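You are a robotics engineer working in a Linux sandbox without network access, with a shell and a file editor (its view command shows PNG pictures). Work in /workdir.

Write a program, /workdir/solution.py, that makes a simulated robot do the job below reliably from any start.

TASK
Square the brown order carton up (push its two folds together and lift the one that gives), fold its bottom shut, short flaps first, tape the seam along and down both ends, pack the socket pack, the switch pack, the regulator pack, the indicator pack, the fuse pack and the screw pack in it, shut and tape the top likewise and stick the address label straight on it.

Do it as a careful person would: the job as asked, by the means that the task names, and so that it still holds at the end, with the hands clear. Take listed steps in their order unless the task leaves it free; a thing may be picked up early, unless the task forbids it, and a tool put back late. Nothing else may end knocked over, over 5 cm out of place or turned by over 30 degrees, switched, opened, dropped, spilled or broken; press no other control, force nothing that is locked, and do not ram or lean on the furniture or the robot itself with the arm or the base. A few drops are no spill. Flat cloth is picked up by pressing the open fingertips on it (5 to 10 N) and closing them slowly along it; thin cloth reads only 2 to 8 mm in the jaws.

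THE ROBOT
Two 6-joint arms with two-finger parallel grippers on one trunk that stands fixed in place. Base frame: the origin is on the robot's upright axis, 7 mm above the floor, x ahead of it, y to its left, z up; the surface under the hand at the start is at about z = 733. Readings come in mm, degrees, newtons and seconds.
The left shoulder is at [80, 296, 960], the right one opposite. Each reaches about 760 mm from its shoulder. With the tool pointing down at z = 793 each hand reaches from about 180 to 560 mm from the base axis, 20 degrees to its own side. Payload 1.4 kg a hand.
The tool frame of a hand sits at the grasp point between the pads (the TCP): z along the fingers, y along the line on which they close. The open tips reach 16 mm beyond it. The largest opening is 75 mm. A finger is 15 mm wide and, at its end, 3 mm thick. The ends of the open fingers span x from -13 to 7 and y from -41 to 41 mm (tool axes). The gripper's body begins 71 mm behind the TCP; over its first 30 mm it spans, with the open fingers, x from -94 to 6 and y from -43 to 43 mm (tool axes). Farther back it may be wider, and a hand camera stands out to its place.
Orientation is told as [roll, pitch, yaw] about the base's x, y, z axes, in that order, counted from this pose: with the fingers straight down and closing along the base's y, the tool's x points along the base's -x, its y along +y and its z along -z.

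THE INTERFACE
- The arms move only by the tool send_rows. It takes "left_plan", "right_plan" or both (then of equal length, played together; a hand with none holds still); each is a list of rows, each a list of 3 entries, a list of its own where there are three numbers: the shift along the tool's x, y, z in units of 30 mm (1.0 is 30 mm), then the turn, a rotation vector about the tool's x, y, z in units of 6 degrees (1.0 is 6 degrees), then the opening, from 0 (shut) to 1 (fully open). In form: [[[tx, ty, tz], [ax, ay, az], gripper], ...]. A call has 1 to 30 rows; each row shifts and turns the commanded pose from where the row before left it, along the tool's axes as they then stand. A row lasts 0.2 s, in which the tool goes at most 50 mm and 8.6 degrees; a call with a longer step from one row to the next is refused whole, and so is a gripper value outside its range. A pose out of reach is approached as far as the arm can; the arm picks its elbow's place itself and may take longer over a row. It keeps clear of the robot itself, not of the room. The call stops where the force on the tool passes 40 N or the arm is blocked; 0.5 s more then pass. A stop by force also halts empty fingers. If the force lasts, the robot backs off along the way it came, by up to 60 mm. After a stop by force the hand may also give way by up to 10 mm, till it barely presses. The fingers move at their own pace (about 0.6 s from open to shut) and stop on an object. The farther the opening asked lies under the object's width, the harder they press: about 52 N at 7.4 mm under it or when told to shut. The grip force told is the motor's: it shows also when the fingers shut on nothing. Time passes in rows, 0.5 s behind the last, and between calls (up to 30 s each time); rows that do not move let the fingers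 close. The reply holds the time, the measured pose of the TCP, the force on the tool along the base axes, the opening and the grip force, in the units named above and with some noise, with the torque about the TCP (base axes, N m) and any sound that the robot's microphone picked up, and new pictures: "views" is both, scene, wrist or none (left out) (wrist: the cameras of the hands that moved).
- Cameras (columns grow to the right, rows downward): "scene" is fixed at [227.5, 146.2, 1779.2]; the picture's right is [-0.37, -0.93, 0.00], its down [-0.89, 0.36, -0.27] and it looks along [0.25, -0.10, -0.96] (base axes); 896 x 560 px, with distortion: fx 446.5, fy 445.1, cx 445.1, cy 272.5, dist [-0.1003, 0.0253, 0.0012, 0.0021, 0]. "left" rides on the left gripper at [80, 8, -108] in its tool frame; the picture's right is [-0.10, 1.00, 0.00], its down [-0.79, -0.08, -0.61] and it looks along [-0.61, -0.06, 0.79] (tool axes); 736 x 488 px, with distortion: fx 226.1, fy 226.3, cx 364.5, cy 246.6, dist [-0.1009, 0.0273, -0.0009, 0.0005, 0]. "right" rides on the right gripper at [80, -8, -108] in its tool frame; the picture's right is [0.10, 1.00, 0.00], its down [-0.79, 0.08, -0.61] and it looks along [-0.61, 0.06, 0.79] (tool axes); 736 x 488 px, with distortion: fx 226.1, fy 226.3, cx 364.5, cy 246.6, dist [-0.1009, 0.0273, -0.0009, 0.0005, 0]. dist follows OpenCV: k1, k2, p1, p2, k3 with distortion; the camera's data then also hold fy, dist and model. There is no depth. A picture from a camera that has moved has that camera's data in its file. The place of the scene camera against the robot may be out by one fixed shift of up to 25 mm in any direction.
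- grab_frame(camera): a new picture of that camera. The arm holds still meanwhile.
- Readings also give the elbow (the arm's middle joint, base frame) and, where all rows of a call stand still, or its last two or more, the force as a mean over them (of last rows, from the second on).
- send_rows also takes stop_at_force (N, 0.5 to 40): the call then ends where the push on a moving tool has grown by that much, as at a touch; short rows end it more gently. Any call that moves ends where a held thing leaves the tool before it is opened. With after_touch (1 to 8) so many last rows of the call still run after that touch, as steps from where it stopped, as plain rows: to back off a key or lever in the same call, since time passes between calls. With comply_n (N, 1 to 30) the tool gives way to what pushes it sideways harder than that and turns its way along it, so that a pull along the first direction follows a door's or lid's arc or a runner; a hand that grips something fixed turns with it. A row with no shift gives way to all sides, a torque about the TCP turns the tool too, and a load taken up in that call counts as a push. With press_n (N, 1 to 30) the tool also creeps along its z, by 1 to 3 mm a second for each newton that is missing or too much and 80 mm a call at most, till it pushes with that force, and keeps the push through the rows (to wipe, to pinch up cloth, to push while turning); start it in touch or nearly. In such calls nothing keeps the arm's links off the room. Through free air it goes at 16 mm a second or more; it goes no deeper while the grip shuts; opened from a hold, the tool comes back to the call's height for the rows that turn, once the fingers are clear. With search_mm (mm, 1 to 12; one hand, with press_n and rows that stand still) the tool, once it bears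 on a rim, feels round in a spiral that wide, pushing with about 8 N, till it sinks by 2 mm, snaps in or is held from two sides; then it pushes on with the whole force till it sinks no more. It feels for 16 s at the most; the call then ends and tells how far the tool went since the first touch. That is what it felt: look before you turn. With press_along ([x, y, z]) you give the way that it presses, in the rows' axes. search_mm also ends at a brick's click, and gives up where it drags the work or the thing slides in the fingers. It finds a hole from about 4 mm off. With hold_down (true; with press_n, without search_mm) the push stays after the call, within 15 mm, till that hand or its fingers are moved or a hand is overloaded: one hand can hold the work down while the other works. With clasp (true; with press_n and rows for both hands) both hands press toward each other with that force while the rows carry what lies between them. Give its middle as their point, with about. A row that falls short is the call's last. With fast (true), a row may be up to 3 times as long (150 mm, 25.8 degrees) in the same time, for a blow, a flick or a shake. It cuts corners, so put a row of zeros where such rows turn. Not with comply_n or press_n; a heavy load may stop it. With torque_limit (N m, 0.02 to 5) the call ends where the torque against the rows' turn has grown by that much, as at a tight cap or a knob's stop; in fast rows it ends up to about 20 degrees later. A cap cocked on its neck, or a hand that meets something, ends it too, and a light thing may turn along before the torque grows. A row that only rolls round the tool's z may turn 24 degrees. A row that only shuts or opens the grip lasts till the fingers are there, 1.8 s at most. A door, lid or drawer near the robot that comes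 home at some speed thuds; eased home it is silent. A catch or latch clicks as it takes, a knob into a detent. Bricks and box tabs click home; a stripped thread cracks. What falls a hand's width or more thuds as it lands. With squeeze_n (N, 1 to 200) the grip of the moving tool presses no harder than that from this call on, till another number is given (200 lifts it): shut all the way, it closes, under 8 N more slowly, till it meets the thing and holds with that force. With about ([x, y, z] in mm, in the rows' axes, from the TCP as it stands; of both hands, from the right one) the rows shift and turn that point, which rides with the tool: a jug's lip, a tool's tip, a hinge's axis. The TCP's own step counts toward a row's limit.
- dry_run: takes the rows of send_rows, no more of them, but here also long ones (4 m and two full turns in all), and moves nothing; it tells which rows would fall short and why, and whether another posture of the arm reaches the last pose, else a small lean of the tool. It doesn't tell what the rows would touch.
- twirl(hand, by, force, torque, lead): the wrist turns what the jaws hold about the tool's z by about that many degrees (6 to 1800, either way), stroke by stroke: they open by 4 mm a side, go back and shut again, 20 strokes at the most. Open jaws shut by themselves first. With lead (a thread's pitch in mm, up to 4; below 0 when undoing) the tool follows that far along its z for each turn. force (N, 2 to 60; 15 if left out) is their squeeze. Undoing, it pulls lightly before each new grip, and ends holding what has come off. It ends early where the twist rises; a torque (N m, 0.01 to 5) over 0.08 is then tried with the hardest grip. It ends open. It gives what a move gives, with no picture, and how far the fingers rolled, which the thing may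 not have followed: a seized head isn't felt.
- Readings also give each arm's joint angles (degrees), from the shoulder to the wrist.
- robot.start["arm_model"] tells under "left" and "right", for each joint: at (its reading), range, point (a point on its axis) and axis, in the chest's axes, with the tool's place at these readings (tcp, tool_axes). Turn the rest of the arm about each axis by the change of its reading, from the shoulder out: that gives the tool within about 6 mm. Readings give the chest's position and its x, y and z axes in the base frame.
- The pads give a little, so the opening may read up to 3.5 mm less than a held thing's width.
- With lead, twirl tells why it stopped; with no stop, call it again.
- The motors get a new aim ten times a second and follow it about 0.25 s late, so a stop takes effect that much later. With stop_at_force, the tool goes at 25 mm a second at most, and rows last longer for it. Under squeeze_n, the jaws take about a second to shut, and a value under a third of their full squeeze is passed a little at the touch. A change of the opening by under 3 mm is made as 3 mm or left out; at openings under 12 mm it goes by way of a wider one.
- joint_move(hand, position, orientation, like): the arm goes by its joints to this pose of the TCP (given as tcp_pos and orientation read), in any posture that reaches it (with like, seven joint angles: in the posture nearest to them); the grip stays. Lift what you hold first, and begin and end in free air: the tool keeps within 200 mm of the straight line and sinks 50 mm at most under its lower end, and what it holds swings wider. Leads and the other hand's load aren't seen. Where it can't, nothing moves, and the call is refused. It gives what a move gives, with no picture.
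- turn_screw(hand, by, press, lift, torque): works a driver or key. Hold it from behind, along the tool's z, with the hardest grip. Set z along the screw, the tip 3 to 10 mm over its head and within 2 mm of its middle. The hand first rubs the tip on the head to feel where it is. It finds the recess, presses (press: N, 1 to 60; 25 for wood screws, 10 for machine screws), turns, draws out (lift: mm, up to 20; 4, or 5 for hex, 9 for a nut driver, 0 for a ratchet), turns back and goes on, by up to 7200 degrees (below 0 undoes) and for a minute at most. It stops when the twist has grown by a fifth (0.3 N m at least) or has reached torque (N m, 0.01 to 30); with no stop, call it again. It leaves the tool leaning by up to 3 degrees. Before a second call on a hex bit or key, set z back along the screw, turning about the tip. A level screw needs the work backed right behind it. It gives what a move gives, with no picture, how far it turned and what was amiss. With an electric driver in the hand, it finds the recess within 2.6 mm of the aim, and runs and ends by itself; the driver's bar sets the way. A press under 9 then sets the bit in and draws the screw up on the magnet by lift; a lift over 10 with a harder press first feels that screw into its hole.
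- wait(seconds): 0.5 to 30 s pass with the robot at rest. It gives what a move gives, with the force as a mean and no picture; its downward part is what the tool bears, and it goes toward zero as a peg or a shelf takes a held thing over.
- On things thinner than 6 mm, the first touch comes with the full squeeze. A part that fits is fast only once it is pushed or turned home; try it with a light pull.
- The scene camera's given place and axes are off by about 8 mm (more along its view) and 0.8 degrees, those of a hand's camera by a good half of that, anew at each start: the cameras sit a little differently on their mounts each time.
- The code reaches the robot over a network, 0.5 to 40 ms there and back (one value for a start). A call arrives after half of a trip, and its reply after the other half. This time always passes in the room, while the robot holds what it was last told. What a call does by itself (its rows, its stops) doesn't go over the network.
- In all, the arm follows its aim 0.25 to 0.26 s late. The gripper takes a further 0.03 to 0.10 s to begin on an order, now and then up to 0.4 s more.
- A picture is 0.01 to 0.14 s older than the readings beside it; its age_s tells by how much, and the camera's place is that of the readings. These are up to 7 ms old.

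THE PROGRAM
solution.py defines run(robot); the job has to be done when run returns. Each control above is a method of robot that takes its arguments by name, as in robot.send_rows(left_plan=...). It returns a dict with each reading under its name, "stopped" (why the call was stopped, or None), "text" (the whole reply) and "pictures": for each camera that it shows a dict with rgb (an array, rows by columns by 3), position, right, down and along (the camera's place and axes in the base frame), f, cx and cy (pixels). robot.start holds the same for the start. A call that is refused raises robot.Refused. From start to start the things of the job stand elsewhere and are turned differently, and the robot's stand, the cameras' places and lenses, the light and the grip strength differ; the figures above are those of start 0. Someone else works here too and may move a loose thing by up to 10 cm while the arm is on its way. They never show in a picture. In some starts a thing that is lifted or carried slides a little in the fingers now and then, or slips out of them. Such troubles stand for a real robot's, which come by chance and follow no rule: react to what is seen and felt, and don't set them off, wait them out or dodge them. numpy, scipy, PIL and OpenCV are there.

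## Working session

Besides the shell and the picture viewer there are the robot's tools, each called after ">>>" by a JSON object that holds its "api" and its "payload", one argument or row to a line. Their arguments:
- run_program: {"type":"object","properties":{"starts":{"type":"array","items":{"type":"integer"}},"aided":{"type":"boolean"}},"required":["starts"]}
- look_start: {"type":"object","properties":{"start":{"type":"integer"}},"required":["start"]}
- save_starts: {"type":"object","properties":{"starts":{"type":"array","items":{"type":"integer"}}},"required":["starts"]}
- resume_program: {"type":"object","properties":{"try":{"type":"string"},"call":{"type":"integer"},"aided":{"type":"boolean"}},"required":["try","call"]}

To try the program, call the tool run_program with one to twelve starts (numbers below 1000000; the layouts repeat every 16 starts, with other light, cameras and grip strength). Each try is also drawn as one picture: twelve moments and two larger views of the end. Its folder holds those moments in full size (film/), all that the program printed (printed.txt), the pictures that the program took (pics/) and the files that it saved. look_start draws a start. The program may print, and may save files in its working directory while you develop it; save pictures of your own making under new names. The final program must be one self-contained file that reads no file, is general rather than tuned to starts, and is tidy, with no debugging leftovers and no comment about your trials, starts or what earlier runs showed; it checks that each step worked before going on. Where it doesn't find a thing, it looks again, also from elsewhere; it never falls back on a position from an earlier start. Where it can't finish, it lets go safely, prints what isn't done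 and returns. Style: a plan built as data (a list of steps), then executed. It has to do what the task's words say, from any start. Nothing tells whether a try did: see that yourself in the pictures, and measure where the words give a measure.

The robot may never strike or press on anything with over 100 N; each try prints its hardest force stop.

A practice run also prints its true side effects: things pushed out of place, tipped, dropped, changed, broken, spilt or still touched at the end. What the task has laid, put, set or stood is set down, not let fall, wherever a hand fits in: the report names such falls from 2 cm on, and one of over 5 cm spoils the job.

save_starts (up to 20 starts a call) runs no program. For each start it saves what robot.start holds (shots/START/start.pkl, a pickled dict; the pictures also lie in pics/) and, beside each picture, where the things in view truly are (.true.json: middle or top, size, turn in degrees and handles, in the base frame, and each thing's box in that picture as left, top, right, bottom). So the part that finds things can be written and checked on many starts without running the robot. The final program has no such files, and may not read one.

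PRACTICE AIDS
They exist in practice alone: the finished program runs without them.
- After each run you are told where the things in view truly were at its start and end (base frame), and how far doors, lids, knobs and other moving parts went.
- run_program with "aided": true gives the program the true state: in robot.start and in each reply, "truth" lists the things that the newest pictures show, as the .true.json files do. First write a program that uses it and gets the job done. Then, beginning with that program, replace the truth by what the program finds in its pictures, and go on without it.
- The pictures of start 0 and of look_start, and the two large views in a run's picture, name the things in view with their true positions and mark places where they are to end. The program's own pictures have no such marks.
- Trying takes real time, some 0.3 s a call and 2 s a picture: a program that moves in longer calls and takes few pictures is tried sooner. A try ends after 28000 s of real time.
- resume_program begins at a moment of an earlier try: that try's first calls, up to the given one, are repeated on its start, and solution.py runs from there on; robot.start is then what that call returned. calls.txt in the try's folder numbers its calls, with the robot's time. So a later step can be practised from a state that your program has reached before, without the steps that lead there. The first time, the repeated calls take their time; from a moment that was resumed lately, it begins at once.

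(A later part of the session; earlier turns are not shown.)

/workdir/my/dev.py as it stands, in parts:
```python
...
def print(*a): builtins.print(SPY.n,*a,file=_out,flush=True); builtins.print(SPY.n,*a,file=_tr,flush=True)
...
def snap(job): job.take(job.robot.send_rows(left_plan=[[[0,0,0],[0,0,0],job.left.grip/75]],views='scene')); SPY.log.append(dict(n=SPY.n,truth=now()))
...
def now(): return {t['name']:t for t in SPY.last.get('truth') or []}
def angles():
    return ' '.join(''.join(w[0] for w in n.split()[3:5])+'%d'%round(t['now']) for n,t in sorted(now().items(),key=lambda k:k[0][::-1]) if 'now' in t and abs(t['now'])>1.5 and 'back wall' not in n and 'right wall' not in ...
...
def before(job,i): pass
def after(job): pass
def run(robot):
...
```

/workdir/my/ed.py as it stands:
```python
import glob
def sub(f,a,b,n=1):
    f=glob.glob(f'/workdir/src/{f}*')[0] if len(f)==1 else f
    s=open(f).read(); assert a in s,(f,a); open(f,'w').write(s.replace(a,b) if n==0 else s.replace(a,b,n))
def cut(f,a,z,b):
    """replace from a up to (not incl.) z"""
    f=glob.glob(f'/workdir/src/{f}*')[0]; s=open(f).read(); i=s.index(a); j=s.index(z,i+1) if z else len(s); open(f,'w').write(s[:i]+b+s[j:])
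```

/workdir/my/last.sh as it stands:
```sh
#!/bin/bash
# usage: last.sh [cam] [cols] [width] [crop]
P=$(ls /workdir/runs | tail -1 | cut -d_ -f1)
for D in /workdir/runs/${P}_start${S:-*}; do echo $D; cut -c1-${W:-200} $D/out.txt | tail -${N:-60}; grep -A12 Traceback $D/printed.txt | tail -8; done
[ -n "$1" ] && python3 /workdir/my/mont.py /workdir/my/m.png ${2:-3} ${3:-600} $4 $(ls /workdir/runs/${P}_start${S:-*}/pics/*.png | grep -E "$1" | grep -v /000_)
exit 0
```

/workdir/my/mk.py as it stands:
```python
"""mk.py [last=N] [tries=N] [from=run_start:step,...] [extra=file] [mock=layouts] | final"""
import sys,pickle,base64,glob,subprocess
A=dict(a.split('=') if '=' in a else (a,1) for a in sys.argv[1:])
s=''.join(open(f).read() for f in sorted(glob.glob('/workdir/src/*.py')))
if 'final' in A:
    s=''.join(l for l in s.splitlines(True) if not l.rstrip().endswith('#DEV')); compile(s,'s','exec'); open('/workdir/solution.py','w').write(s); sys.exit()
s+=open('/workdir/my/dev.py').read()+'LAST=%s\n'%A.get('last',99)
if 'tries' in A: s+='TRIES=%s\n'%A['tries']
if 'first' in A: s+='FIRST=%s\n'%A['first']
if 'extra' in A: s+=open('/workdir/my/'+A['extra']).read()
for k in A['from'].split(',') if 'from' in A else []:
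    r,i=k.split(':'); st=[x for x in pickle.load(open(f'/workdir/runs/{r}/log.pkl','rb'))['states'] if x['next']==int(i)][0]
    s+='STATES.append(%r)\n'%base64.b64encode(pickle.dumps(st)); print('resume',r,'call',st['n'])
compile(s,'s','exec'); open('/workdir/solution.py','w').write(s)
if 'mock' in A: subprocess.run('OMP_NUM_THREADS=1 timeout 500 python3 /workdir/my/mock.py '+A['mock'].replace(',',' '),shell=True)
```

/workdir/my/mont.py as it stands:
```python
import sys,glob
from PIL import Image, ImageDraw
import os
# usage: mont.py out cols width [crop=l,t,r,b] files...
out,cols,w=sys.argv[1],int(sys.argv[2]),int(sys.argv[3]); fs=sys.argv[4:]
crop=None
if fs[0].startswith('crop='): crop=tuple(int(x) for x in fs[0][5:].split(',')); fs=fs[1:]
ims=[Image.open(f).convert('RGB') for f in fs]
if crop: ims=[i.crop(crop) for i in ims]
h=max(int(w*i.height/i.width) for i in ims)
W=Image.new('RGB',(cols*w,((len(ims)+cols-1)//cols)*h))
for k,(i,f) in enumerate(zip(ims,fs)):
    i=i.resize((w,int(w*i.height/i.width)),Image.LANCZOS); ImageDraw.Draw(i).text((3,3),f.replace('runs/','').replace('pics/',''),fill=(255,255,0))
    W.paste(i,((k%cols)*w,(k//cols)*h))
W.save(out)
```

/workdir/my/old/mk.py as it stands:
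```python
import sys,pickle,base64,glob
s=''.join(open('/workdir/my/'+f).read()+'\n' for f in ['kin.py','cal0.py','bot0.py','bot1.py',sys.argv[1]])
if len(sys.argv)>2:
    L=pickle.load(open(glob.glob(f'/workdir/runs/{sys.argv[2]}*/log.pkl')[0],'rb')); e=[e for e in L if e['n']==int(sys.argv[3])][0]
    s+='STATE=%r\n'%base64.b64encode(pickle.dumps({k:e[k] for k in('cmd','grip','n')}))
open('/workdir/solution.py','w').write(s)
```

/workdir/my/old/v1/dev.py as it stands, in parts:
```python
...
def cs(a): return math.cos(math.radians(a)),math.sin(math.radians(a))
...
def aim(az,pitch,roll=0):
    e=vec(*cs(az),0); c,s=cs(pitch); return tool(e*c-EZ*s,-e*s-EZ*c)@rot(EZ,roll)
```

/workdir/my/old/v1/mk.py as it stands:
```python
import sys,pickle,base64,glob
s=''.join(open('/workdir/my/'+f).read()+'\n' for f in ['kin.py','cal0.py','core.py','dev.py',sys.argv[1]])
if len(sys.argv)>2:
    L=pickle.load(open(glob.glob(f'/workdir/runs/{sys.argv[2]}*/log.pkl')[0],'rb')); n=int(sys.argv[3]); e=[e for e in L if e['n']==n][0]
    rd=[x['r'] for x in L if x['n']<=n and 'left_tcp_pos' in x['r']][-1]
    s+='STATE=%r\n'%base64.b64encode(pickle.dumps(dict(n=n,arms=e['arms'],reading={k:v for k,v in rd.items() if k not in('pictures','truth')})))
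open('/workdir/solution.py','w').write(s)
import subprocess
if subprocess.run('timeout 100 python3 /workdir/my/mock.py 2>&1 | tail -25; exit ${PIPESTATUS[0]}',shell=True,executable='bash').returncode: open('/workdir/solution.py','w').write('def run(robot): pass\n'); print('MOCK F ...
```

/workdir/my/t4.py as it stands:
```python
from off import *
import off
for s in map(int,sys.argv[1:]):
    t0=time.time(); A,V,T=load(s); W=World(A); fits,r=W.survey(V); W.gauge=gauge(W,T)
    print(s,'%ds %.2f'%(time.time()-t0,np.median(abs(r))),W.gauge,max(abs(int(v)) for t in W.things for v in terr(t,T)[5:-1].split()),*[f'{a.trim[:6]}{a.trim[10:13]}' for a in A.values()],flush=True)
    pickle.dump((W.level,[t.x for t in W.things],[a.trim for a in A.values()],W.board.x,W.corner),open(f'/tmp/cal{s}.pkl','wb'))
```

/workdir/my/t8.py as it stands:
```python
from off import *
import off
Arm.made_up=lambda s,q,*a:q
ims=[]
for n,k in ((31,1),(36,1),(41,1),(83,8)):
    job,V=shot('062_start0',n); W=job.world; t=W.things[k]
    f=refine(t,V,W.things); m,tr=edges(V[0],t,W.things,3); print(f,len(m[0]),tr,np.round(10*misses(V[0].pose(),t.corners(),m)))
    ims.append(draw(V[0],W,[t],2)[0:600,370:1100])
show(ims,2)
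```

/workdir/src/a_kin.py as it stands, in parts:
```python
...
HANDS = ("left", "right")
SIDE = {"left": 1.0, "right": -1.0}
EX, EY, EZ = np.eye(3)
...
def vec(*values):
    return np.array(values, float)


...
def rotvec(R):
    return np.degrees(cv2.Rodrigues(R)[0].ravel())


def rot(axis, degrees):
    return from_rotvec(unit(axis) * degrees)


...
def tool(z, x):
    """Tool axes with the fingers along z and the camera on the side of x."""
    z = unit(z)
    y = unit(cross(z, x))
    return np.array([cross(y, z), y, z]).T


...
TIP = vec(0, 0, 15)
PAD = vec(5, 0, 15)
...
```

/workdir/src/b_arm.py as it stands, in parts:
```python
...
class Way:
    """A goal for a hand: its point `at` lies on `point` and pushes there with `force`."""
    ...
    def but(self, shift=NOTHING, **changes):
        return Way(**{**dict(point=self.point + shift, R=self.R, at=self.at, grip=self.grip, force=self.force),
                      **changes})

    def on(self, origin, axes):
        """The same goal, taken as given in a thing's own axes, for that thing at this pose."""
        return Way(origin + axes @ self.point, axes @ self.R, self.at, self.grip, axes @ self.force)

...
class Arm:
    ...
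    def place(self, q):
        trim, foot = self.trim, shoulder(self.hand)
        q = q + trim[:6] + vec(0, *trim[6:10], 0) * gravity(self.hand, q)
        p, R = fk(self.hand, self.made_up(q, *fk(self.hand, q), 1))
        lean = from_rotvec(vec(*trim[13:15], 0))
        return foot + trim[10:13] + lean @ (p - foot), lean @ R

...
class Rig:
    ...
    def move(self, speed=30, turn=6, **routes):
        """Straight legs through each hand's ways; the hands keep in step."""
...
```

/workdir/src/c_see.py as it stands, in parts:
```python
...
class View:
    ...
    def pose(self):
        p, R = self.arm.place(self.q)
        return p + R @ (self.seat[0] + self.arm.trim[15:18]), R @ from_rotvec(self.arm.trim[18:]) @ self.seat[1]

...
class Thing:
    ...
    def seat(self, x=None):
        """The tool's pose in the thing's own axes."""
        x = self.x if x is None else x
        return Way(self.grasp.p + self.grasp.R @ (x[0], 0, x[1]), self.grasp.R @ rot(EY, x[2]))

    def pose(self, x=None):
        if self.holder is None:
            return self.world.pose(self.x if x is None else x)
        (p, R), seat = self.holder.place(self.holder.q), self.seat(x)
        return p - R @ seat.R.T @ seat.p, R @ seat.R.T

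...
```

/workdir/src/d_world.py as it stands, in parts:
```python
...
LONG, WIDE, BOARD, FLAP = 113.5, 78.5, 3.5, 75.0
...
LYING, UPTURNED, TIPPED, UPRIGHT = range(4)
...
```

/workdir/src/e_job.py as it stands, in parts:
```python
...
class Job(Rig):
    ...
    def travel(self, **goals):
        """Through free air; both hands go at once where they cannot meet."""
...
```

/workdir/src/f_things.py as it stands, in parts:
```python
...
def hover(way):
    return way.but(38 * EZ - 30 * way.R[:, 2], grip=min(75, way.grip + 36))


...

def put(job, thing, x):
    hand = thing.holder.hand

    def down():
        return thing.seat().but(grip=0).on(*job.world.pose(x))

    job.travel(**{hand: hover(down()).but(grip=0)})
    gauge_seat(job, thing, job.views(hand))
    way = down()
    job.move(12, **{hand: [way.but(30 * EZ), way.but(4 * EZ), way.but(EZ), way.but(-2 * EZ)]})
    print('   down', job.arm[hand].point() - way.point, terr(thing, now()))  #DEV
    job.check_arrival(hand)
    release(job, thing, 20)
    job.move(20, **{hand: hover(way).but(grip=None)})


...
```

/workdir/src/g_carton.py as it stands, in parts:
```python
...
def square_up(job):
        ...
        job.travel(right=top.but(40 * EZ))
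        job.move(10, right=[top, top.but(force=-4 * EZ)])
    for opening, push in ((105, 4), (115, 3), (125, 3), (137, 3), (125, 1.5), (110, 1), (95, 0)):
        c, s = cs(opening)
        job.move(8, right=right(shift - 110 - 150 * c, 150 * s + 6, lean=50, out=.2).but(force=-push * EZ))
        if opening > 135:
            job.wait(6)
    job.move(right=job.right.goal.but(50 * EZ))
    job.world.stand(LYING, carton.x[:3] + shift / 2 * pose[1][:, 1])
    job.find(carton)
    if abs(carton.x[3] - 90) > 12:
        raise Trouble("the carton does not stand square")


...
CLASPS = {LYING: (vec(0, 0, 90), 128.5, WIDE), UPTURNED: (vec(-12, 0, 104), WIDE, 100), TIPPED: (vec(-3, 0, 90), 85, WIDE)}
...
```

>>> {"api": "run_program", "payload": {
  "starts": [5,9,13],
  "aided": true
}}

```text
start 5: the program crashed; ended at 49 s after 29 calls; force stops 0; side effects: none; picture: runs/064_start5/film.png
truly, at the start (base frame, mm): brown order carton middle [426.0, 162.0, 750.0], turned -88.0 degrees; socket pack middle [473.0, 557.0, 770.0], turned 34.0 degrees; brown order carton inside top [379.0, 161.0, 826.0], turned -88.0 degrees; switch pack middle [337.0, 404.0, 770.0], turned -160.0 degrees; regulator pack middle [625.0, 460.0, 769.0], turned 81.0 degrees; indicator pack middle [448.0, 366.0, 762.0], turned -151.0 degrees; fuse pack middle [607.0, 355.0, 764.0], turned 84.0 degrees; screw pack middle [641.0, 280.0, 763.0], turned 57.0 degrees; address label middle [515.0, -336.0, 823.0], turned -105.0 degrees; brown order carton back bottom flap middle [339.0, 10.0, 759.0], turned to 0.0 degrees (shut 90.0, open 0.0); brown order carton right bottom flap middle [344.0, -25.0, 752.0], turned to -0.0 degrees (shut 90.0, open 0.0); brown order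 carton left bottom flap middle [338.0, 195.0, 756.0], turned to 0.0 degrees (shut 90.0, open 0.0); brown order carton left wall middle [425.0, 198.0, 756.0], turned to 2.0 degrees (shut 90.0, open 0.0); brown order carton front bottom flap middle [335.0, 160.0, 750.0], turned to 0.0 degrees (shut 90.0, open 0.0); brown order carton back wall middle [430.0, 13.0, 759.0], turned to 178.0 degrees (shut 90.0, open 0.0); brown order carton right wall middle [431.0, -23.0, 752.0], turned to 2.0 degrees (shut 90.0, open 0.0)
truly, at the end (base frame, mm): brown order carton middle [426.0, 162.0, 750.0], turned -88.0 degrees; socket pack middle [473.0, 557.0, 770.0], turned 34.0 degrees; brown order carton inside top [379.0, 161.0, 826.0], turned -88.0 degrees; switch pack middle [337.0, 404.0, 770.0], turned -160.0 degrees; regulator pack middle [625.0, 460.0, 769.0], turned 81.0 degrees; indicator pack middle [448.0, 366.0, 762.0], turned -151.0 degrees; fuse pack middle [607.0, 355.0, 764.0], turned 84.0 degrees; screw pack middle [641.0, 280.0, 763.0], turned 57.0 degrees; address label middle [515.0, -336.0, 823.0], turned -105.0 degrees
truly, parts that move: brown order carton back bottom flap turns from 90 (shut) to 0 (open) degrees: 0 at the start, 0 to 0 on the way, 0 at the end; brown order carton right bottom flap turns from 90 (shut) to 0 (open) degrees: -0 at the start, -0 to -0 on the way, -0 at the end; brown order carton left bottom flap turns from 90 (shut) to 0 (open) degrees: 0 at the start, 0 to 0 on the way, 0 at the end; brown order carton left wall turns from 90 (shut) to 0 (open) degrees: 2 at the start, 2 to 2 on the way, 2 at the end; brown order carton front bottom flap turns from 90 (shut) to 0 (open) degrees: 0 at the start, 0 to 0 on the way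, 0 at the end; brown order carton back wall turns from 90 (shut) to 0 (open) degrees: 178 at the start, 178 to 178 on the way, 178 at the end; brown order carton right wall turns from 90 (shut) to 0 (open) degrees: 2 at the start, 2 to 2 on the way, 2 at the end; brown order carton left top flap turns from 90 (shut) to 0 (open) degrees: 0 at the start, 0 to 0 on the way, 0 at the end
solution.py:608: RuntimeWarning: Mean of empty slice.
  good, true = crossings(view, colour, pixels, normals, round(radius / scale[keep].mean()))
  ret = ret.dtype.type(ret / rcount)
Traceback (most recent call last):
  File "solution.py", line 1987, in run
    if not carry_out(job,step): print('FAILED'); return
           ~~~~~~~~~^^^^^^^^^^
  File "solution.py", line 1890, in carry_out
    action(job, *arguments)
    ~~~~~~^^^^^^^^^^^^^^^^^
  File "solution.py", line 1160, in survey
    job.world.survey(views)
    ~~~~~~~~~~~~~~~~^^^^^^^
  File "solution.py", line 976, in survey
    self.trim_finely(views, self.things, (14, 8, 5))
    ~~~~~~~~~~~~~~~~^^^^^^^^^^^^^^^^^^^^^^^^^^^^^^^^
  File "solution.py", line 897, in trim_finely
    for match, _ in [edges(view, thing, self.things, radius)] if len(match[0])]
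                     ~~~~~^^^^^^^^^^^^^^^^^^^^^^^^^^^^^^^^^^
  File "solution.py", line 608, in edges
    good, true = crossings(view, colour, pixels, normals, round(radius / scale[keep].mean()))
                                                          ~~~~~^^^^^^^^^^^^^^^^^^^^^^^^^^^^^
ValueError: cannot convert float NaN to integer

start 9: the program crashed; ended at 49 s after 29 calls; force stops 0; side effects: none; picture: runs/064_start9/film.png
truly, at the start (base frame, mm): brown order carton middle [393.0, 2.0, 735.0], turned -93.0 degrees; socket pack middle [305.0, 208.0, 755.0], turned -88.0 degrees; brown order carton inside top [346.0, 5.0, 811.0], turned -93.0 degrees; switch pack middle [317.0, 401.0, 755.0], turned 124.0 degrees; regulator pack middle [598.0, 79.0, 754.0], turned 57.0 degrees; indicator pack middle [490.0, 281.0, 747.0], turned 145.0 degrees; fuse pack middle [420.0, 174.0, 749.0], turned -61.0 degrees; screw pack middle [608.0, 161.0, 748.0], turned -24.0 degrees; address label middle [438.0, -506.0, 808.0], turned -93.0 degrees; brown order carton left bottom flap middle [308.0, 42.0, 741.0], turned to 0.0 degrees (shut 90.0, open 0.0); brown order carton left wall middle [395.0, 37.0, 741.0], turned to 2.0 degrees (shut 90.0, open 0.0); brown order carton back bottom flap middle [293.0, -142.0, 744.0], turned to 0.0 degrees (shut 90.0, open 0.0); brown order carton front bottom flap middle [302.0, 7.0, 735.0], turned to 0.0 degrees (shut 90.0, open 0.0); brown order carton left top flap middle [482.0, 32.0, 741.0], turned to 0.0 degrees (shut 90.0, open 0.0); brown order carton back wall middle [384.0, -148.0, 744.0], turned to 178.0 degrees (shut 90.0, open 0.0); brown order carton front top flap middle [484.0, -3.0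, 735.0], turned to 0.0 degrees (shut 90.0, open 0.0)
truly, at the end (base frame, mm): brown order carton middle [393.0, 2.0, 735.0], turned -93.0 degrees; socket pack middle [305.0, 208.0, 755.0], turned -88.0 degrees; brown order carton inside top [346.0, 5.0, 811.0], turned -93.0 degrees; switch pack middle [317.0, 401.0, 755.0], turned 124.0 degrees; regulator pack middle [598.0, 79.0, 754.0], turned 57.0 degrees; indicator pack middle [490.0, 281.0, 747.0], turned 145.0 degrees; fuse pack middle [420.0, 174.0, 749.0], turned -61.0 degrees; screw pack middle [608.0, 161.0, 748.0], turned -24.0 degrees; address label middle [438.0, -506.0, 808.0], turned -93.0 degrees
truly, parts that move: brown order carton left bottom flap turns from 90 (shut) to 0 (open) degrees: 0 at the start, 0 to 0 on the way, 0 at the end; brown order carton left wall turns from 90 (shut) to 0 (open) degrees: 2 at the start, 2 to 2 on the way, 2 at the end; brown order carton back bottom flap turns from 90 (shut) to 0 (open) degrees: 0 at the start, 0 to 0 on the way, 0 at the end; brown order carton front bottom flap turns from 90 (shut) to 0 (open) degrees: 0 at the start, 0 to 0 on the way, 0 at the end; brown order carton left top flap turns from 90 (shut) to 0 (open) degrees: 0 at the start, 0 to 0 on the way, 0 at the end; brown order carton back wall turns from 90 (shut) to 0 (open) degrees: 178 at the start, 178 to 178 on the way, 178 at the end; brown order carton front top flap turns from 90 (shut) to 0 (open) degrees: 0 at the start, 0 to 0 on the way, 0 at the end; brown order carton back top flap turns from 90 (shut) to 0 (open) degrees: 0 at the start, 0 to 0 on the way, 0 at the end
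solution.py:608: RuntimeWarning: Mean of empty slice.
  good, true = crossings(view, colour, pixels, normals, round(radius / scale[keep].mean()))
  ret = ret.dtype.type(ret / rcount)
Traceback (most recent call last):
  File "solution.py", line 1987, in run
    if not carry_out(job,step): print('FAILED'); return
           ~~~~~~~~~^^^^^^^^^^
  File "solution.py", line 1890, in carry_out
    action(job, *arguments)
    ~~~~~~^^^^^^^^^^^^^^^^^
  File "solution.py", line 1160, in survey
    job.world.survey(views)
    ~~~~~~~~~~~~~~~~^^^^^^^
  File "solution.py", line 976, in survey
    self.trim_finely(views, self.things, (14, 8, 5))
    ~~~~~~~~~~~~~~~~^^^^^^^^^^^^^^^^^^^^^^^^^^^^^^^^
  File "solution.py", line 897, in trim_finely
    for match, _ in [edges(view, thing, self.things, radius)] if len(match[0])]
                     ~~~~~^^^^^^^^^^^^^^^^^^^^^^^^^^^^^^^^^^
  File "solution.py", line 608, in edges
    good, true = crossings(view, colour, pixels, normals, round(radius / scale[keep].mean()))
                                                          ~~~~~^^^^^^^^^^^^^^^^^^^^^^^^^^^^^
ValueError: cannot convert float NaN to integer

start 13: the program crashed; ended at 49 s after 29 calls; force stops 0; side effects: none; picture: runs/064_start13/film.png
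truly, at the start (base frame, mm): brown order carton middle [488.0, 120.0, 746.0], turned -68.0 degrees; socket pack middle [436.0, 344.0, 766.0], turned -138.0 degrees; brown order carton inside top [445.0, 102.0, 823.0], turned -68.0 degrees; switch pack middle [364.0, 438.0, 766.0], turned -46.0 degrees; regulator pack middle [443.0, 534.0, 765.0], turned 169.0 degrees; indicator pack middle [466.0, 441.0, 758.0], turned -59.0 degrees; fuse pack middle [709.0, 97.0, 760.0], turned 106.0 degrees; screw pack middle [559.0, 454.0, 759.0], turned 176.0 degrees; address label middle [536.0, -347.0, 819.0], turned -81.0 degrees; brown order carton front bottom flap middle [404.0, 86.0, 746.0], turned to 0.0 degrees (shut 90.0, open 0.0); brown order carton left bottom flap middle [394.0, 120.0, 752.0], turned to 0.0 degrees (shut 90.0, open 0.0); brown order carton back bottom flap middle [459.0, -53.0, 755.0], turned to 0.0 degrees (shut 90.0, open 0.0); brown order carton left wall middle [475.0, 152.0, 752.0], turned to 2.0 degrees (shut 90.0, open 0.0); brown order carton back wall middle [544.0, -20.0, 755.0], turned to 178.0 degrees (shut 90.0, open 0.0); red tape gun middle [555.0, -188.0, 773.0], turned 2.0 degrees; brown order carton left top flap middle [557.0, 185.0, 752.0], turned to 0.0 degrees (shut 90.0, open 0.0)
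truly, at the end (base frame, mm): brown order carton middle [488.0, 120.0, 746.0], turned -68.0 degrees; socket pack middle [436.0, 344.0, 766.0], turned -138.0 degrees; brown order carton inside top [445.0, 102.0, 823.0], turned -68.0 degrees; switch pack middle [364.0, 438.0, 766.0], turned -46.0 degrees; regulator pack middle [443.0, 534.0, 765.0], turned 169.0 degrees; indicator pack middle [466.0, 441.0, 758.0], turned -59.0 degrees; fuse pack middle [709.0, 97.0, 760.0], turned 106.0 degrees; screw pack middle [559.0, 454.0, 759.0], turned 176.0 degrees; address label middle [536.0, -347.0, 819.0], turned -81.0 degrees
truly, parts that move: brown order carton front bottom flap turns from 90 (shut) to 0 (open) degrees: 0 at the start, 0 to 0 on the way, 0 at the end; brown order carton left bottom flap turns from 90 (shut) to 0 (open) degrees: 0 at the start, 0 to 0 on the way, 0 at the end; brown order carton back bottom flap turns from 90 (shut) to 0 (open) degrees: 0 at the start, 0 to 0 on the way, 0 at the end; brown order carton left wall turns from 90 (shut) to 0 (open) degrees: 2 at the start, 2 to 2 on the way, 2 at the end; brown order carton back wall turns from 90 (shut) to 0 (open) degrees: 178 at the start, 178 to 178 on the way, 178 at the end; brown order carton left top flap turns from 90 (shut) to 0 (open) degrees: 0 at the start, 0 to 0 on the way, 0 at the end; brown order carton front top flap turns from 90 (shut) to 0 (open) degrees: 0 at the start, 0 to 0 on the way, 0 at the end; brown order carton right bottom flap turns from 90 (shut) to 0 (open) degrees: -0 at the start, -0 to -0 on the way, -0 at the end
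solution.py:608: RuntimeWarning: Mean of empty slice.
  good, true = crossings(view, colour, pixels, normals, round(radius / scale[keep].mean()))
  ret = ret.dtype.type(ret / rcount)
Traceback (most recent call last):
  File "solution.py", line 1987, in run
    if not carry_out(job,step): print('FAILED'); return
           ~~~~~~~~~^^^^^^^^^^
  File "solution.py", line 1890, in carry_out
    action(job, *arguments)
    ~~~~~~^^^^^^^^^^^^^^^^^
  File "solution.py", line 1160, in survey
    job.world.survey(views)
    ~~~~~~~~~~~~~~~~^^^^^^^
  File "solution.py", line 976, in survey
    self.trim_finely(views, self.things, (14, 8, 5))
    ~~~~~~~~~~~~~~~~^^^^^^^^^^^^^^^^^^^^^^^^^^^^^^^^
  File "solution.py", line 897, in trim_finely
    for match, _ in [edges(view, thing, self.things, radius)] if len(match[0])]
                     ~~~~~^^^^^^^^^^^^^^^^^^^^^^^^^^^^^^^^^^
  File "solution.py", line 608, in edges
    good, true = crossings(view, colour, pixels, normals, round(radius / scale[keep].mean()))
                                                          ~~~~~^^^^^^^^^^^^^^^^^^^^^^^^^^^^^
ValueError: cannot convert float NaN to integer
```

```bash
cd /workdir/my; W=130 ./last.sh | grep -v ' push '
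```

```text
/workdir/runs/064_start13
0 == 0 survey the table t0 real 0
29 == end t48 real 42
  File "solution.py", line 1987, in run
    if not carry_out(job,step): print('FAILED'); return
           ~~~~~~~~~^^^^^^^^^^
  File "solution.py", line 1890, in carry_out
    action(job, *arguments)
    ~~~~~~^^^^^^^^^^^^^^^^^
  File "solution.py", line 1160, in survey
    job.world.survey(views)
/workdir/runs/064_start5
0 == 0 survey the table t0 real 0
29 == end t48 real 42
  File "solution.py", line 1987, in run
    if not carry_out(job,step): print('FAILED'); return
           ~~~~~~~~~^^^^^^^^^^
  File "solution.py", line 1890, in carry_out
    action(job, *arguments)
    ~~~~~~^^^^^^^^^^^^^^^^^
  File "solution.py", line 1160, in survey
    job.world.survey(views)
/workdir/runs/064_start9
0 == 0 survey the table t0 real 0
29 == end t49 real 41
  File "solution.py", line 1987, in run
    if not carry_out(job,step): print('FAILED'); return
           ~~~~~~~~~^^^^^^^^^^
  File "solution.py", line 1890, in carry_out
    action(job, *arguments)
    ~~~~~~^^^^^^^^^^^^^^^^^
  File "solution.py", line 1160, in survey
    job.world.survey(views)
```

```bash
cd /workdir/my; python3 - <<'E'
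from ed import *
sub('c','round(radius / scale[keep].mean())','round(radius / scale.mean())')
E
export OMP_NUM_THREADS=1; (timeout 550 python3 t4.py 0 9 >/tmp/a 2>&1 & timeout 550 python3 t4.py 11 12 >/tmp/b 2>&1; wait); cat /tmp/a /tmp/b; python3 t8.py | cut -c1-60; python3 mk.py last=5 tries=2
```

```text
0 23s 0.33 [-3 3 0 -0] 2 [-1 -0 1 0 -2 -2][0 2 -2] [-0 -0 0 -5 -2 2][-0 -2 2]
9 22s 0.29 [-4 5 1 3] 3 [-1 -0 -0 4 -0 2][-5 -2 -3] [2 -0 1 -7 2 -3][5 2 3]
11 24s 0.33 [-4 0 -0 2] 2 [-0 -0 0 1 -1 1][-0 3 1] [-0 -1 1 0 -2 0][0 -3 -1]
12 22s 0.34 [-1 -3 -0 2] 4 [-1 -1 0 -2 -3 -2][2 -1 1] [0 0 -0 -1 2 1][-2 1 -1]
0.37154041738566385 30 52 [4 4 3 3 5 2 2 -20 -1 14 11 0 1 2 
0.32489698740654344 11 14 [-18 -15 -12 0 0 1 2 0 1 0 -1]
0.29089443589521397 22 45 [-0 -18 7 6 7 5 5 4 3 4 10 -0 20 1
0.18142854248296703 5 9 [17 -0 -3 -0 -0]
```

>>> {"api": "run_program", "payload": {
  "starts": [5,9,13],
  "aided": true
}}

```text
start 5: the program ran to its end; ended at 270 s after 128 calls; force stops 0; side effects: none; picture: runs/065_start5/film.png
truly, at the start (base frame, mm): brown order carton middle [426.0, 162.0, 750.0], turned -88.0 degrees; socket pack middle [473.0, 557.0, 770.0], turned 34.0 degrees; brown order carton inside top [379.0, 161.0, 826.0], turned -88.0 degrees; switch pack middle [337.0, 404.0, 770.0], turned -160.0 degrees; regulator pack middle [625.0, 460.0, 769.0], turned 81.0 degrees; indicator pack middle [448.0, 366.0, 762.0], turned -151.0 degrees; fuse pack middle [607.0, 355.0, 764.0], turned 84.0 degrees; screw pack middle [641.0, 280.0, 763.0], turned 57.0 degrees; address label middle [515.0, -336.0, 823.0], turned -105.0 degrees; brown order carton back bottom flap middle [339.0, 10.0, 759.0], turned to 0.0 degrees (shut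 90.0, open 0.0); brown order carton right bottom flap middle [344.0, -25.0, 752.0], turned to -0.0 degrees (shut 90.0, open 0.0); brown order carton left bottom flap middle [338.0, 195.0, 756.0], turned to 0.0 degrees (shut 90.0, open 0.0); brown order carton left wall middle [425.0, 198.0, 756.0], turned to 2.0 degrees (shut 90.0, open 0.0); brown order carton front bottom flap middle [335.0, 160.0, 750.0], turned to 0.0 degrees (shut 90.0, open 0.0); brown order carton back wall middle [430.0, 13.0, 759.0], turned to 178.0 degrees (shut 90.0, open 0.0); brown order carton right wall middle [431.0, -23.0, 752.0], turned to 2.0 degrees (shut 90.0, open 0.0)
truly, at the end (base frame, mm): brown order carton middle [429.0, 63.0, 750.0], turned -86.0 degrees; socket pack middle [473.0, 557.0, 770.0], turned 34.0 degrees; switch pack middle [337.0, 404.0, 770.0], turned -160.0 degrees; regulator pack middle [625.0, 460.0, 769.0], turned 81.0 degrees; indicator pack middle [434.0, 652.0, 762.0], turned 133.0 degrees; fuse pack middle [347.0, 713.0, 764.0], turned 55.0 degrees; screw pack middle [561.0, 300.0, 763.0], turned 11.0 degrees; address label middle [515.0, -336.0, 823.0], turned -105.0 degrees; brown order carton back bottom flap middle [338.0, 59.0, 903.0], turned to 0.0 degrees (shut 90.0, open 0.0); brown order carton back wall middle [429.0, 65.0, 903.0], turned to 89.1 degrees (shut 90.0, open 0.0); brown order carton left bottom flap middle [334.0, 170.0, 827.0], turned to -0.0 degrees (shut 90.0, open 0.0); brown order carton right bottom flap middle [350.0, -54.0, 826.0], turned to -0.0 degrees (shut 90.0, open 0.0); brown order carton left wall middle [421.0, 175.0, 827.0], turned to 90.9 degrees (shut 90.0, open 0.0); brown order carton right wall middle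 [437.0, -48.0, 827.0], turned to 90.9 degrees (shut 90.0, open 0.0); brown order carton back top flap middle [520.0, 71.0, 903.0], turned to 0.0 degrees (shut 90.0, open 0.0); brown order carton left top flap middle [509.0, 181.0, 827.0], turned to -0.0 degrees (shut 90.0, open 0.0)
truly, parts that move: brown order carton back bottom flap turns from 90 (shut) to 0 (open) degrees: 0 at the start, 0 to 0 on the way, 0 at the end; brown order carton right bottom flap turns from 90 (shut) to 0 (open) degrees: -0 at the start, -0 to -0 on the way, -0 at the end; brown order carton left bottom flap turns from 90 (shut) to 0 (open) degrees: 0 at the start, 0 to 0 on the way, -0 at the end; brown order carton left wall turns from 90 (shut) to 0 (open) degrees: 2 at the start, 2 to 135 on the way, 90.9 at the end; brown order carton front bottom flap turns from 90 (shut) to 0 (open) degrees: 0 at the start, 0 to 0 on the way, 0 at the end; brown order carton back wall turns from 90 (shut) to 0 (open) degrees: 178 at the start, 45 to 178 on the way, 89.1 at the end; brown order carton right wall turns from 90 (shut) to 0 (open) degrees: 2 at the start, 2 to 135 on the way, 90.9 at the end; brown order carton left top flap turns from 90 (shut) to 0 (open) degrees: 0 at the start, 0 to 0 on the way, -0 at the end

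start 9: the program ran to its end; ended at 294 s after 137 calls; force stops 0; side effects: none; picture: runs/065_start9/film.png
truly, at the start (base frame, mm): brown order carton middle [393.0, 2.0, 735.0], turned -93.0 degrees; socket pack middle [305.0, 208.0, 755.0], turned -88.0 degrees; brown order carton inside top [346.0, 5.0, 811.0], turned -93.0 degrees; switch pack middle [317.0, 401.0, 755.0], turned 124.0 degrees; regulator pack middle [598.0, 79.0, 754.0], turned 57.0 degrees; indicator pack middle [490.0, 281.0, 747.0], turned 145.0 degrees; fuse pack middle [420.0, 174.0, 749.0], turned -61.0 degrees; screw pack middle [608.0, 161.0, 748.0], turned -24.0 degrees; address label middle [438.0, -506.0, 808.0], turned -93.0 degrees; brown order carton left bottom flap middle [308.0, 42.0, 741.0], turned to 0.0 degrees (shut 90.0, open 0.0); brown order carton left wall middle [395.0, 37.0, 741.0], turned to 2.0 degrees (shut 90.0, open 0.0); brown order carton back bottom flap middle [293.0, -142.0, 744.0], turned to 0.0 degrees (shut 90.0, open 0.0); brown order carton front bottom flap middle [302.0, 7.0, 735.0], turned to 0.0 degrees (shut 90.0, open 0.0); brown order carton left top flap middle [482.0, 32.0, 741.0], turned to 0.0 degrees (shut 90.0, open 0.0); brown order carton back wall middle [384.0, -148.0, 744.0], turned to 178.0 degrees (shut 90.0, open 0.0); brown order carton front top flap middle [484.0, -3.0, 735.0], turned to 0.0 degrees (shut 90.0, open 0.0)
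truly, at the end (base frame, mm): brown order carton middle [428.0, 27.0, 735.0], turned -88.0 degrees; socket pack middle [526.0, 375.0, 755.0], turned -166.0 degrees; switch pack middle [317.0, 401.0, 755.0], turned 124.0 degrees; regulator pack middle [471.0, 421.0, 754.0], turned 29.0 degrees; indicator pack middle [580.0, 303.0, 747.0], turned 90.0 degrees; fuse pack middle [514.0, 530.0, 749.0], turned 27.0 degrees; screw pack middle [420.0, 537.0, 748.0], turned 34.0 degrees; address label middle [438.0, -506.0, 808.0], turned -93.0 degrees; brown order carton back bottom flap middle [337.0, 26.0, 888.0], turned to 0.0 degrees (shut 90.0, open 0.0); brown order carton back wall middle [428.0, 30.0, 888.0], turned to 89.1 degrees (shut 90.0, open 0.0); brown order carton left bottom flap middle [336.0, 136.0, 812.0], turned to -0.0 degrees (shut 90.0, open 0.0); brown order carton right bottom flap middle [345.0, -87.0, 812.0], turned to -0.0 degrees (shut 90.0, open 0.0); brown order carton left wall middle [423.0, 140.0, 812.0], turned to 90.9 degrees (shut 90.0, open 0.0); brown order carton right wall middle [433.0, -83.0, 812.0], turned to 90.9 degrees (shut 90.0, open 0.0); brown order carton back top flap middle [519.0, 34.0, 888.0], turned to -0.0 degrees (shut 90.0, open 0.0); brown order carton left top flap middle [510.0, 144.0, 812.0], turned to -0.0 degrees (shut 90.0, open 0.0)
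truly, parts that move: brown order carton left bottom flap turns from 90 (shut) to 0 (open) degrees: 0 at the start, 0 to 0 on the way, -0 at the end; brown order carton left wall turns from 90 (shut) to 0 (open) degrees: 2 at the start, 2 to 135 on the way, 90.9 at the end; brown order carton back bottom flap turns from 90 (shut) to 0 (open) degrees: 0 at the start, 0 to 0 on the way, 0 at the end; brown order carton front bottom flap turns from 90 (shut) to 0 (open) degrees: 0 at the start, 0 to 0 on the way, 0 at the end; brown order carton left top flap turns from 90 (shut) to 0 (open) degrees: 0 at the start, 0 to 0 on the way, -0 at the end; brown order carton back wall turns from 90 (shut) to 0 (open) degrees: 178 at the start, 45 to 178 on the way, 89.1 at the end; brown order carton front top flap turns from 90 (shut) to 0 (open) degrees: 0 at the start, 0 to 0.3 on the way, 0.3 at the end; brown order carton back top flap turns from 90 (shut) to 0 (open) degrees: 0 at the start, 0 to 0 on the way, -0 at the end

start 13: the program ran to its end; ended at 241 s after 109 calls; force stops 0; side effects: none; picture: runs/065_start13/film.png
truly, at the start (base frame, mm): brown order carton middle [488.0, 120.0, 746.0], turned -68.0 degrees; socket pack middle [436.0, 344.0, 766.0], turned -138.0 degrees; brown order carton inside top [445.0, 102.0, 823.0], turned -68.0 degrees; switch pack middle [364.0, 438.0, 766.0], turned -46.0 degrees; regulator pack middle [443.0, 534.0, 765.0], turned 169.0 degrees; indicator pack middle [466.0, 441.0, 758.0], turned -59.0 degrees; fuse pack middle [709.0, 97.0, 760.0], turned 106.0 degrees; screw pack middle [559.0, 454.0, 759.0], turned 176.0 degrees; address label middle [536.0, -347.0, 819.0], turned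 -81.0 degrees; brown order carton front bottom flap middle [404.0, 86.0, 746.0], turned to 0.0 degrees (shut 90.0, open 0.0); brown order carton left bottom flap middle [394.0, 120.0, 752.0], turned to 0.0 degrees (shut 90.0, open 0.0); brown order carton back bottom flap middle [459.0, -53.0, 755.0], turned to 0.0 degrees (shut 90.0, open 0.0); brown order carton left wall middle [475.0, 152.0, 752.0], turned to 2.0 degrees (shut 90.0, open 0.0); brown order carton back wall middle [544.0, -20.0, 755.0], turned to 178.0 degrees (shut 90.0, open 0.0); red tape gun middle [555.0, -188.0, 773.0], turned 2.0 degrees; brown order carton left top flap middle [557.0, 185.0, 752.0], turned to 0.0 degrees (shut 90.0, open 0.0)
truly, at the end (base frame, mm): brown order carton middle [440.0, 31.0, 746.0], turned -86.0 degrees; socket pack middle [438.0, 638.0, 766.0], turned -139.0 degrees; switch pack middle [364.0, 438.0, 766.0], turned -46.0 degrees; regulator pack middle [443.0, 534.0, 765.0], turned 169.0 degrees; indicator pack middle [466.0, 441.0, 758.0], turned -59.0 degrees; fuse pack middle [355.0, 696.0, 760.0], turned -127.0 degrees; screw pack middle [559.0, 454.0, 759.0], turned 176.0 degrees; address label middle [536.0, -347.0, 819.0], turned -81.0 degrees; brown order carton back bottom flap middle [349.0, 27.0, 900.0], turned to 0.0 degrees (shut 90.0, open 0.0); brown order carton back wall middle [440.0, 33.0, 900.0], turned to 89.2 degrees (shut 90.0, open 0.0); brown order carton left bottom flap middle [346.0, 138.0, 823.0], turned to -0.0 degrees (shut 90.0, open 0.0); brown order carton right bottom flap middle [360.0, -85.0, 823.0], turned to -0.0 degrees (shut 90.0, open 0.0); brown order carton left wall middle [433.0, 143.0, 823.0], turned to 90.8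 degrees (shut 90.0, open 0.0); brown order carton right wall middle [447.0, -80.0, 823.0], turned to 90.8 degrees (shut 90.0, open 0.0); brown order carton back top flap middle [531.0, 39.0, 900.0], turned to 0.0 degrees (shut 90.0, open 0.0); brown order carton left top flap middle [520.0, 149.0, 823.0], turned to -0.0 degrees (shut 90.0, open 0.0)
truly, parts that move: brown order carton front bottom flap turns from 90 (shut) to 0 (open) degrees: 0 at the start, 0 to 0 on the way, 0 at the end; brown order carton left bottom flap turns from 90 (shut) to 0 (open) degrees: 0 at the start, 0 to 0 on the way, -0 at the end; brown order carton back bottom flap turns from 90 (shut) to 0 (open) degrees: 0 at the start, 0 to 0 on the way, 0 at the end; brown order carton left wall turns from 90 (shut) to 0 (open) degrees: 2 at the start, 2 to 135 on the way, 90.8 at the end; brown order carton back wall turns from 90 (shut) to 0 (open) degrees: 178 at the start, 45 to 178 on the way, 89.2 at the end; brown order carton left top flap turns from 90 (shut) to 0 (open) degrees: 0 at the start, 0 to 0 on the way, -0 at the end; brown order carton front top flap turns from 90 (shut) to 0 (open) degrees: 0 at the start, 0 to 0 on the way, 0 at the end; brown order carton right bottom flap turns from 90 (shut) to 0 (open) degrees: -0 at the start, -0 to -0 on the way, -0 at the end
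```

```bash
cd /workdir/my; W=130 N=100 ./last.sh | grep -v ' push '
```

```text
/workdir/runs/065_start13
0 == 0 survey the table t0 real 0
29   gauge [0 4 0 4] corner [241 774 3] station [425 11 0] [0 -0 -0] [2 1 1] [-0 -1 0] [-0 1 -0] [0 -0 -0] [0 0 0] [-0 1 1] [1 0 1
29 == 1 move the tape gun aside t48 real 72
29   park [393 -371 252]
34    took tape gun miss [-1 1 4] width 21.9 held err [2 0 4]
37    see tape [-1 3 -3] d [-1 3 -3] 0.33 held err [0 2 2] 
38    down [-3 1 4] held err [-1 4 2]
42 == 2 move the packs aside t99 real 107
42   stage socket pack [435 349 42] [438 640 42]
47    took socket pack miss [-1 -1 -1] width 49.0 held err [0 2 -1]
50    down [0 2 2] held err [0 -2 -2]
53 == 3 slide the flat carton to the middle t119 real 122
55    see carton [488 127 22 2] d [-0 2 -0] 0.83 err [0 -0 -1] lw2
60    see carton [442 88 8 1] d [17 7 8] 0.82 err [1 -1 -1] lw2
65    see carton [435 83 4 1] d [10 2 4] 0.81 err [1 0 -0] lw2
65 == 4 bring the packs within reach t153 real 144
65   draw fuse pack [710 103 -73]
71   stage fuse pack [619 161 -73] [352 701 54]
76    took fuse pack miss [4 -1 5] width 46.9 held err [3 5 5]
79    down [1 2 2] held err [1 1 -2]
82 == 5 square the carton up t190 real 169
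84    see carton [436 82 4 1] d [0 -2 0] 0.79 err [1 -2 -0] lw2
109    see carton [441 35 4 91] d [3 -14 -0] 0.78 err [0 -0 -0] lw91
109 == end t241 real 212
/workdir/runs/065_start5
0 == 0 survey the table t0 real 0
29   gauge [2 -3 -1 2] corner [215 799 6] station [425 26 0] [-0 0 -0] [1 1 0] [0 -1 -0] [0 0 1] [-0 -0 -0] [1 0 -0] [-0 1 0] [1 0
29 == 1 move the tape gun aside t49 real 73
29   park [374 -333 282]
31    see tape [507 -171 14] d [2 2 -1] 0.32 err [2 3 -0] 
34    took tape gun miss [-4 -0 2] width 21.8 held err [-2 2 3]
34   !route right 4 (0, 5, 1) [46, 4] [380 -358 841]
36    see tape [0 2 -4] d [0 2 -4] 0.48 held err [2 -1 -9] 
37    down [-3 2 -2] held err [2 2 -11]
41 == 2 move the packs aside t98 real 104
41   stage indicator pack [454 364 28] [446 648 -48]
43    see indicator [454 364 28] d [0 0 0] 0.00 err [-67 40 -2] 
45    see indicator [521 322 31] d [67 -42 2] 0.60 err [-0 -1 1] 
45 move the packs aside: the indicator pack lies elsewhere now
55    see carton [429 159 1 2] d [-0 -0 -0] 0.73 err [-0 -0 -0] 
55   stage indicator pack [522 324 32] [446 648 -48]
60    took indicator pack miss [-3 -0 -2] width 58.8 held err [-3 -2 -1]
63    down [0 2 2] held err [2 2 -0]
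66 == 3 slide the flat carton to the middle t147 real 138
68    see carton [429 160 1 1] d [0 0 0] 0.76  lw2
73    see carton [430 111 1 2] d [5 15 1] 0.76  lw2
78    see carton [429 107 1 1] d [4 11 1] 0.77  lw2
78 == 4 bring the packs within reach t178 real 158
78   stage fuse pack [613 351 84] [359 711 54]
83    took fuse pack miss [1 -1 3] width 47.0 held err [2 -2 4]
86    down [1 2 1] held err [2 -1 1]
89   stage screw pack [644 274 56] [568 300 0]
94    took screw pack miss [2 -1 3] width 39.6 held err [4 -3 4]
96    see screw [-7 -5 -17] d [-7 -5 -17] 0.27 held err [1 2 -7] 
97    down [-1 1 -1] held err [2 3 -8]
100 == 5 square the carton up t221 real 189
102    see carton [429 106 1 1] d [-0 -1 0] 0.76  lw2
128    see carton [431 59 3 91] d [1 -14 2] 0.71 err [-0 -2 -0] lw91
128 == end t269 real 231
/workdir/runs/065_start9
0 == 0 survey the table t0 real 0
29   gauge [1 -3 -0 5] corner [234 640 -4] station [425 10 0] [0 -0 -0] [1 2 -0] [-0 -1 -1] [-0 -0 -1] [0 1 -0] [0 0 0] [-0 0 -1] 
29 == 1 move the tape gun aside t50 real 75
29   park [319 -620 201]
34    took tape gun miss [-4 1 -1] width 21.8 held err [-5 2 -2]
38    down [-2 3 1] held err [-2 2 -0]
42 == 2 move the packs aside t104 real 110
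42   stage socket pack [306 205 91] [551 431 15]
47    took socket pack miss [-4 0 -2] width 48.9 held err [-0 5 -2]
50    down [2 1 1] held err [-1 1 -0]
53   stage fuse pack [422 171 -61] [513 531 27]
58    took fuse pack miss [-0 3 0] width 47.0 held err [1 -0 1]
61    down [2 1 2] held err [-0 4 -1]
64   stage indicator pack [491 278 -36] [580 300 -90]
69    took indicator pack miss [-2 0 -2] width 58.8 held err [-1 1 -0]
71    see indicator [2 -1 1] d [2 -1 1] 0.56 held err [-3 7 11] 
72    down [1 0 2] held err [-0 -0 0]
75   stage regulator pack [600 76 57] [463 431 18]
80    took regulator pack miss [4 2 4] width 50.8 held err [0 -5 5]
82    see regulator [-11 10 -11] d [-11 10 -11] 0.44 held err [-1 15 6] 
83    down [5 -0 5] held err [1 13 4]
86 == 3 slide the flat carton to the middle t189 real 173
88    see carton [394 -2 -4 2] d [0 -1 0] 0.80 err [0 -1 -0] lw2
93    see carton [422 65 3 2] d [-3 -15 3] 0.79 err [1 -1 -0] lw2
98    see carton [428 74 1 2] d [3 -6 1] 0.79 err [1 -1 -0] lw2
98 == 4 bring the packs within reach t223 real 195
98   stage screw pack [609 158 -23] [426 537 33]
103    took screw pack miss [4 -1 3] width 54.2 held err [2 2 4]
105    see screw [-6 -11 -16] d [-6 -11 -16] 0.38 held err [1 0 -12] 
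106    down [-3 -2 -4] held err [1 1 -12]
109 == 5 square the carton up t243 real 210
111    see carton [428 73 1 2] d [1 -1 -0] 0.75 err [1 -2 -0] lw2
137    see carton [429 23 2 90] d [1 -18 2] 0.69 err [0 -1 1] lw91
137 == end t293 real 251
```

```bash
cd /workdir/my; python3 - <<'E'
from ed import *
cut('f','def put(job, thing, x):','    job.move(12, **{hand: [way.but(30','''def put(job, thing, x):
    hand, way = thing.holder.hand, thing.seat().but(grip=0).on(*job.world.pose(x))
    job.travel(**{hand: hover(way).but(grip=0)})
''')
sub('g','shift / 2 * pose','.7 * shift * pose')
E
cat > x2.py <<'E'
def before(job,i):
    world, carton = job.world, job.world.carton; stance=LYING
    spot, far, middle = CLASPS[stance]
    start, end = carton.x[:3].copy(), job.station + (spot[2] - middle - spot[0]) * EX
    def clasp(turn, up=0, push=0, gap=0):
        (c, s), (inward, slant), way = cs(turn), cs(22 + turn / 11), rot(EY, 19 + .97 * turn) @ EX
        point = vec(spot[0], 0, spot[2] * c + (far - spot[0]) * s + up)
        hands = {"left": (tool(way * slant - inward * EY, -way), PAD, 62), "right": (aim(70, 28, turn - 45), TIP, 0)}
        return {hand: Way(point + side * (LONG + gap) * EY, *hands[hand], -side * push * EY)
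                .on(*world.pose(start + (end - start) * turn / 90)) for hand, side in SIDE.items()}
    def follow(speed, *clasps):
        job.move(speed, 4, **{hand: [ways[hand] for ways in clasps] for hand in HANDS})
        print(*[a.point()-a.goal.point for a in job.arm.values()],*[rotvec(a.place(a.q)[1]@a.goal.R.T) for a in job.arm.values()],angles(),now().get('brown order carton',{}).get('centre'))
    job.travel(**clasp(0, gap=28)); snap(job)
    follow(8, clasp(0, gap=-2)); follow(8,clasp(0, push=7)); snap(job)
    for turn in (0,15,30,45): follow(10,clasp(turn,18,7)); snap(job)
    raise SystemExit
E
python3 mk.py from=065_start13:6 extra=x2.py; sed -i 's/        after(job)$/        after(job)\n    except SystemExit: pass/' dev.py; python3 mk.py from=065_start13:6 extra=x2.py
```

```text
resume 065_start13 call 109
resume 065_start13 call 109
```

>>> {"api": "resume_program", "payload": {
  "try": "065_start13",
  "call": 109,
  "aided": true
}}

```text
start 13: the program ran to its end; ended at 259 s after 13 calls; force stops 0; side effects: none; picture: runs/066_start13/film.png
truly, at the start (base frame, mm): brown order carton middle [488.0, 120.0, 746.0], turned -68.0 degrees; socket pack middle [436.0, 344.0, 766.0], turned -138.0 degrees; brown order carton inside top [445.0, 102.0, 823.0], turned -68.0 degrees; switch pack middle [364.0, 438.0, 766.0], turned -46.0 degrees; regulator pack middle [443.0, 534.0, 765.0], turned 169.0 degrees; indicator pack middle [466.0, 441.0, 758.0], turned -59.0 degrees; fuse pack middle [709.0, 97.0, 760.0], turned 106.0 degrees; screw pack middle [559.0, 454.0, 759.0], turned 176.0 degrees; address label middle [536.0, -347.0, 819.0], turned -81.0 degrees; brown order carton front bottom flap middle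 [404.0, 86.0, 746.0], turned to 0.0 degrees (shut 90.0, open 0.0); brown order carton left bottom flap middle [394.0, 120.0, 752.0], turned to 0.0 degrees (shut 90.0, open 0.0); brown order carton back bottom flap middle [459.0, -53.0, 755.0], turned to 0.0 degrees (shut 90.0, open 0.0); brown order carton left wall middle [475.0, 152.0, 752.0], turned to 2.0 degrees (shut 90.0, open 0.0); brown order carton back wall middle [544.0, -20.0, 755.0], turned to 178.0 degrees (shut 90.0, open 0.0); red tape gun middle [555.0, -188.0, 773.0], turned 2.0 degrees; brown order carton left top flap middle [557.0, 185.0, 752.0], turned to 0.0 degrees (shut 90.0, open 0.0)
truly, at the end (base frame, mm): brown order carton middle [437.0, 1.0, 746.0], turned -90.0 degrees; socket pack middle [438.0, 638.0, 766.0], turned -139.0 degrees; switch pack middle [364.0, 438.0, 766.0], turned -46.0 degrees; regulator pack middle [443.0, 534.0, 765.0], turned 169.0 degrees; indicator pack middle [466.0, 441.0, 758.0], turned -59.0 degrees; fuse pack middle [355.0, 696.0, 760.0], turned -127.0 degrees; screw pack middle [559.0, 454.0, 759.0], turned 176.0 degrees; address label middle [536.0, -347.0, 819.0], turned -81.0 degrees; brown order carton back wall middle [437.0, 4.0, 900.0], turned to 89.2 degrees (shut 90.0, open 0.0); brown order carton left wall middle [437.0, 115.0, 823.0], turned to 90.8 degrees (shut 90.0, open 0.0); brown order carton right wall middle [438.0, -109.0, 823.0], turned to 90.8 degrees (shut 90.0, open 0.0); brown order carton back bottom flap middle [346.0, 4.0, 899.0], turned to 0.1 degrees (shut 90.0, open 0.0); brown order carton left bottom flap middle [350.0, 114.0, 823.0], turned to -0.0 degrees (shut 90.0, open 0.0); brown order carton right bottom flap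 middle [350.0, -109.0, 823.0], turned to -0.0 degrees (shut 90.0, open 0.0); brown order carton back top flap middle [529.0, 4.0, 899.0], turned to 0.1 degrees (shut 90.0, open 0.0); brown order carton left top flap middle [525.0, 115.0, 823.0], turned to -0.0 degrees (shut 90.0, open 0.0)
truly, parts that move: brown order carton front bottom flap turns from 90 (shut) to 0 (open) degrees: 0 at the start, 0 to 0 on the way, 0 at the end; brown order carton left bottom flap turns from 90 (shut) to 0 (open) degrees: 0 at the start, 0 to 0 on the way, -0 at the end; brown order carton back bottom flap turns from 90 (shut) to 0 (open) degrees: 0 at the start, 0 to 0.1 on the way, 0.1 at the end; brown order carton left wall turns from 90 (shut) to 0 (open) degrees: 2 at the start, 2 to 135 on the way, 90.8 at the end; brown order carton back wall turns from 90 (shut) to 0 (open) degrees: 178 at the start, 45 to 178 on the way, 89.2 at the end; brown order carton left top flap turns from 90 (shut) to 0 (open) degrees: 0 at the start, 0 to 0 on the way, -0 at the end; brown order carton front top flap turns from 90 (shut) to 0 (open) degrees: 0 at the start, 0 to 0 on the way, 0 at the end; brown order carton back top flap turns from 90 (shut) to 0 (open) degrees: 0 at the start, 0 to 0.1 on the way, 0.1 at the end
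```

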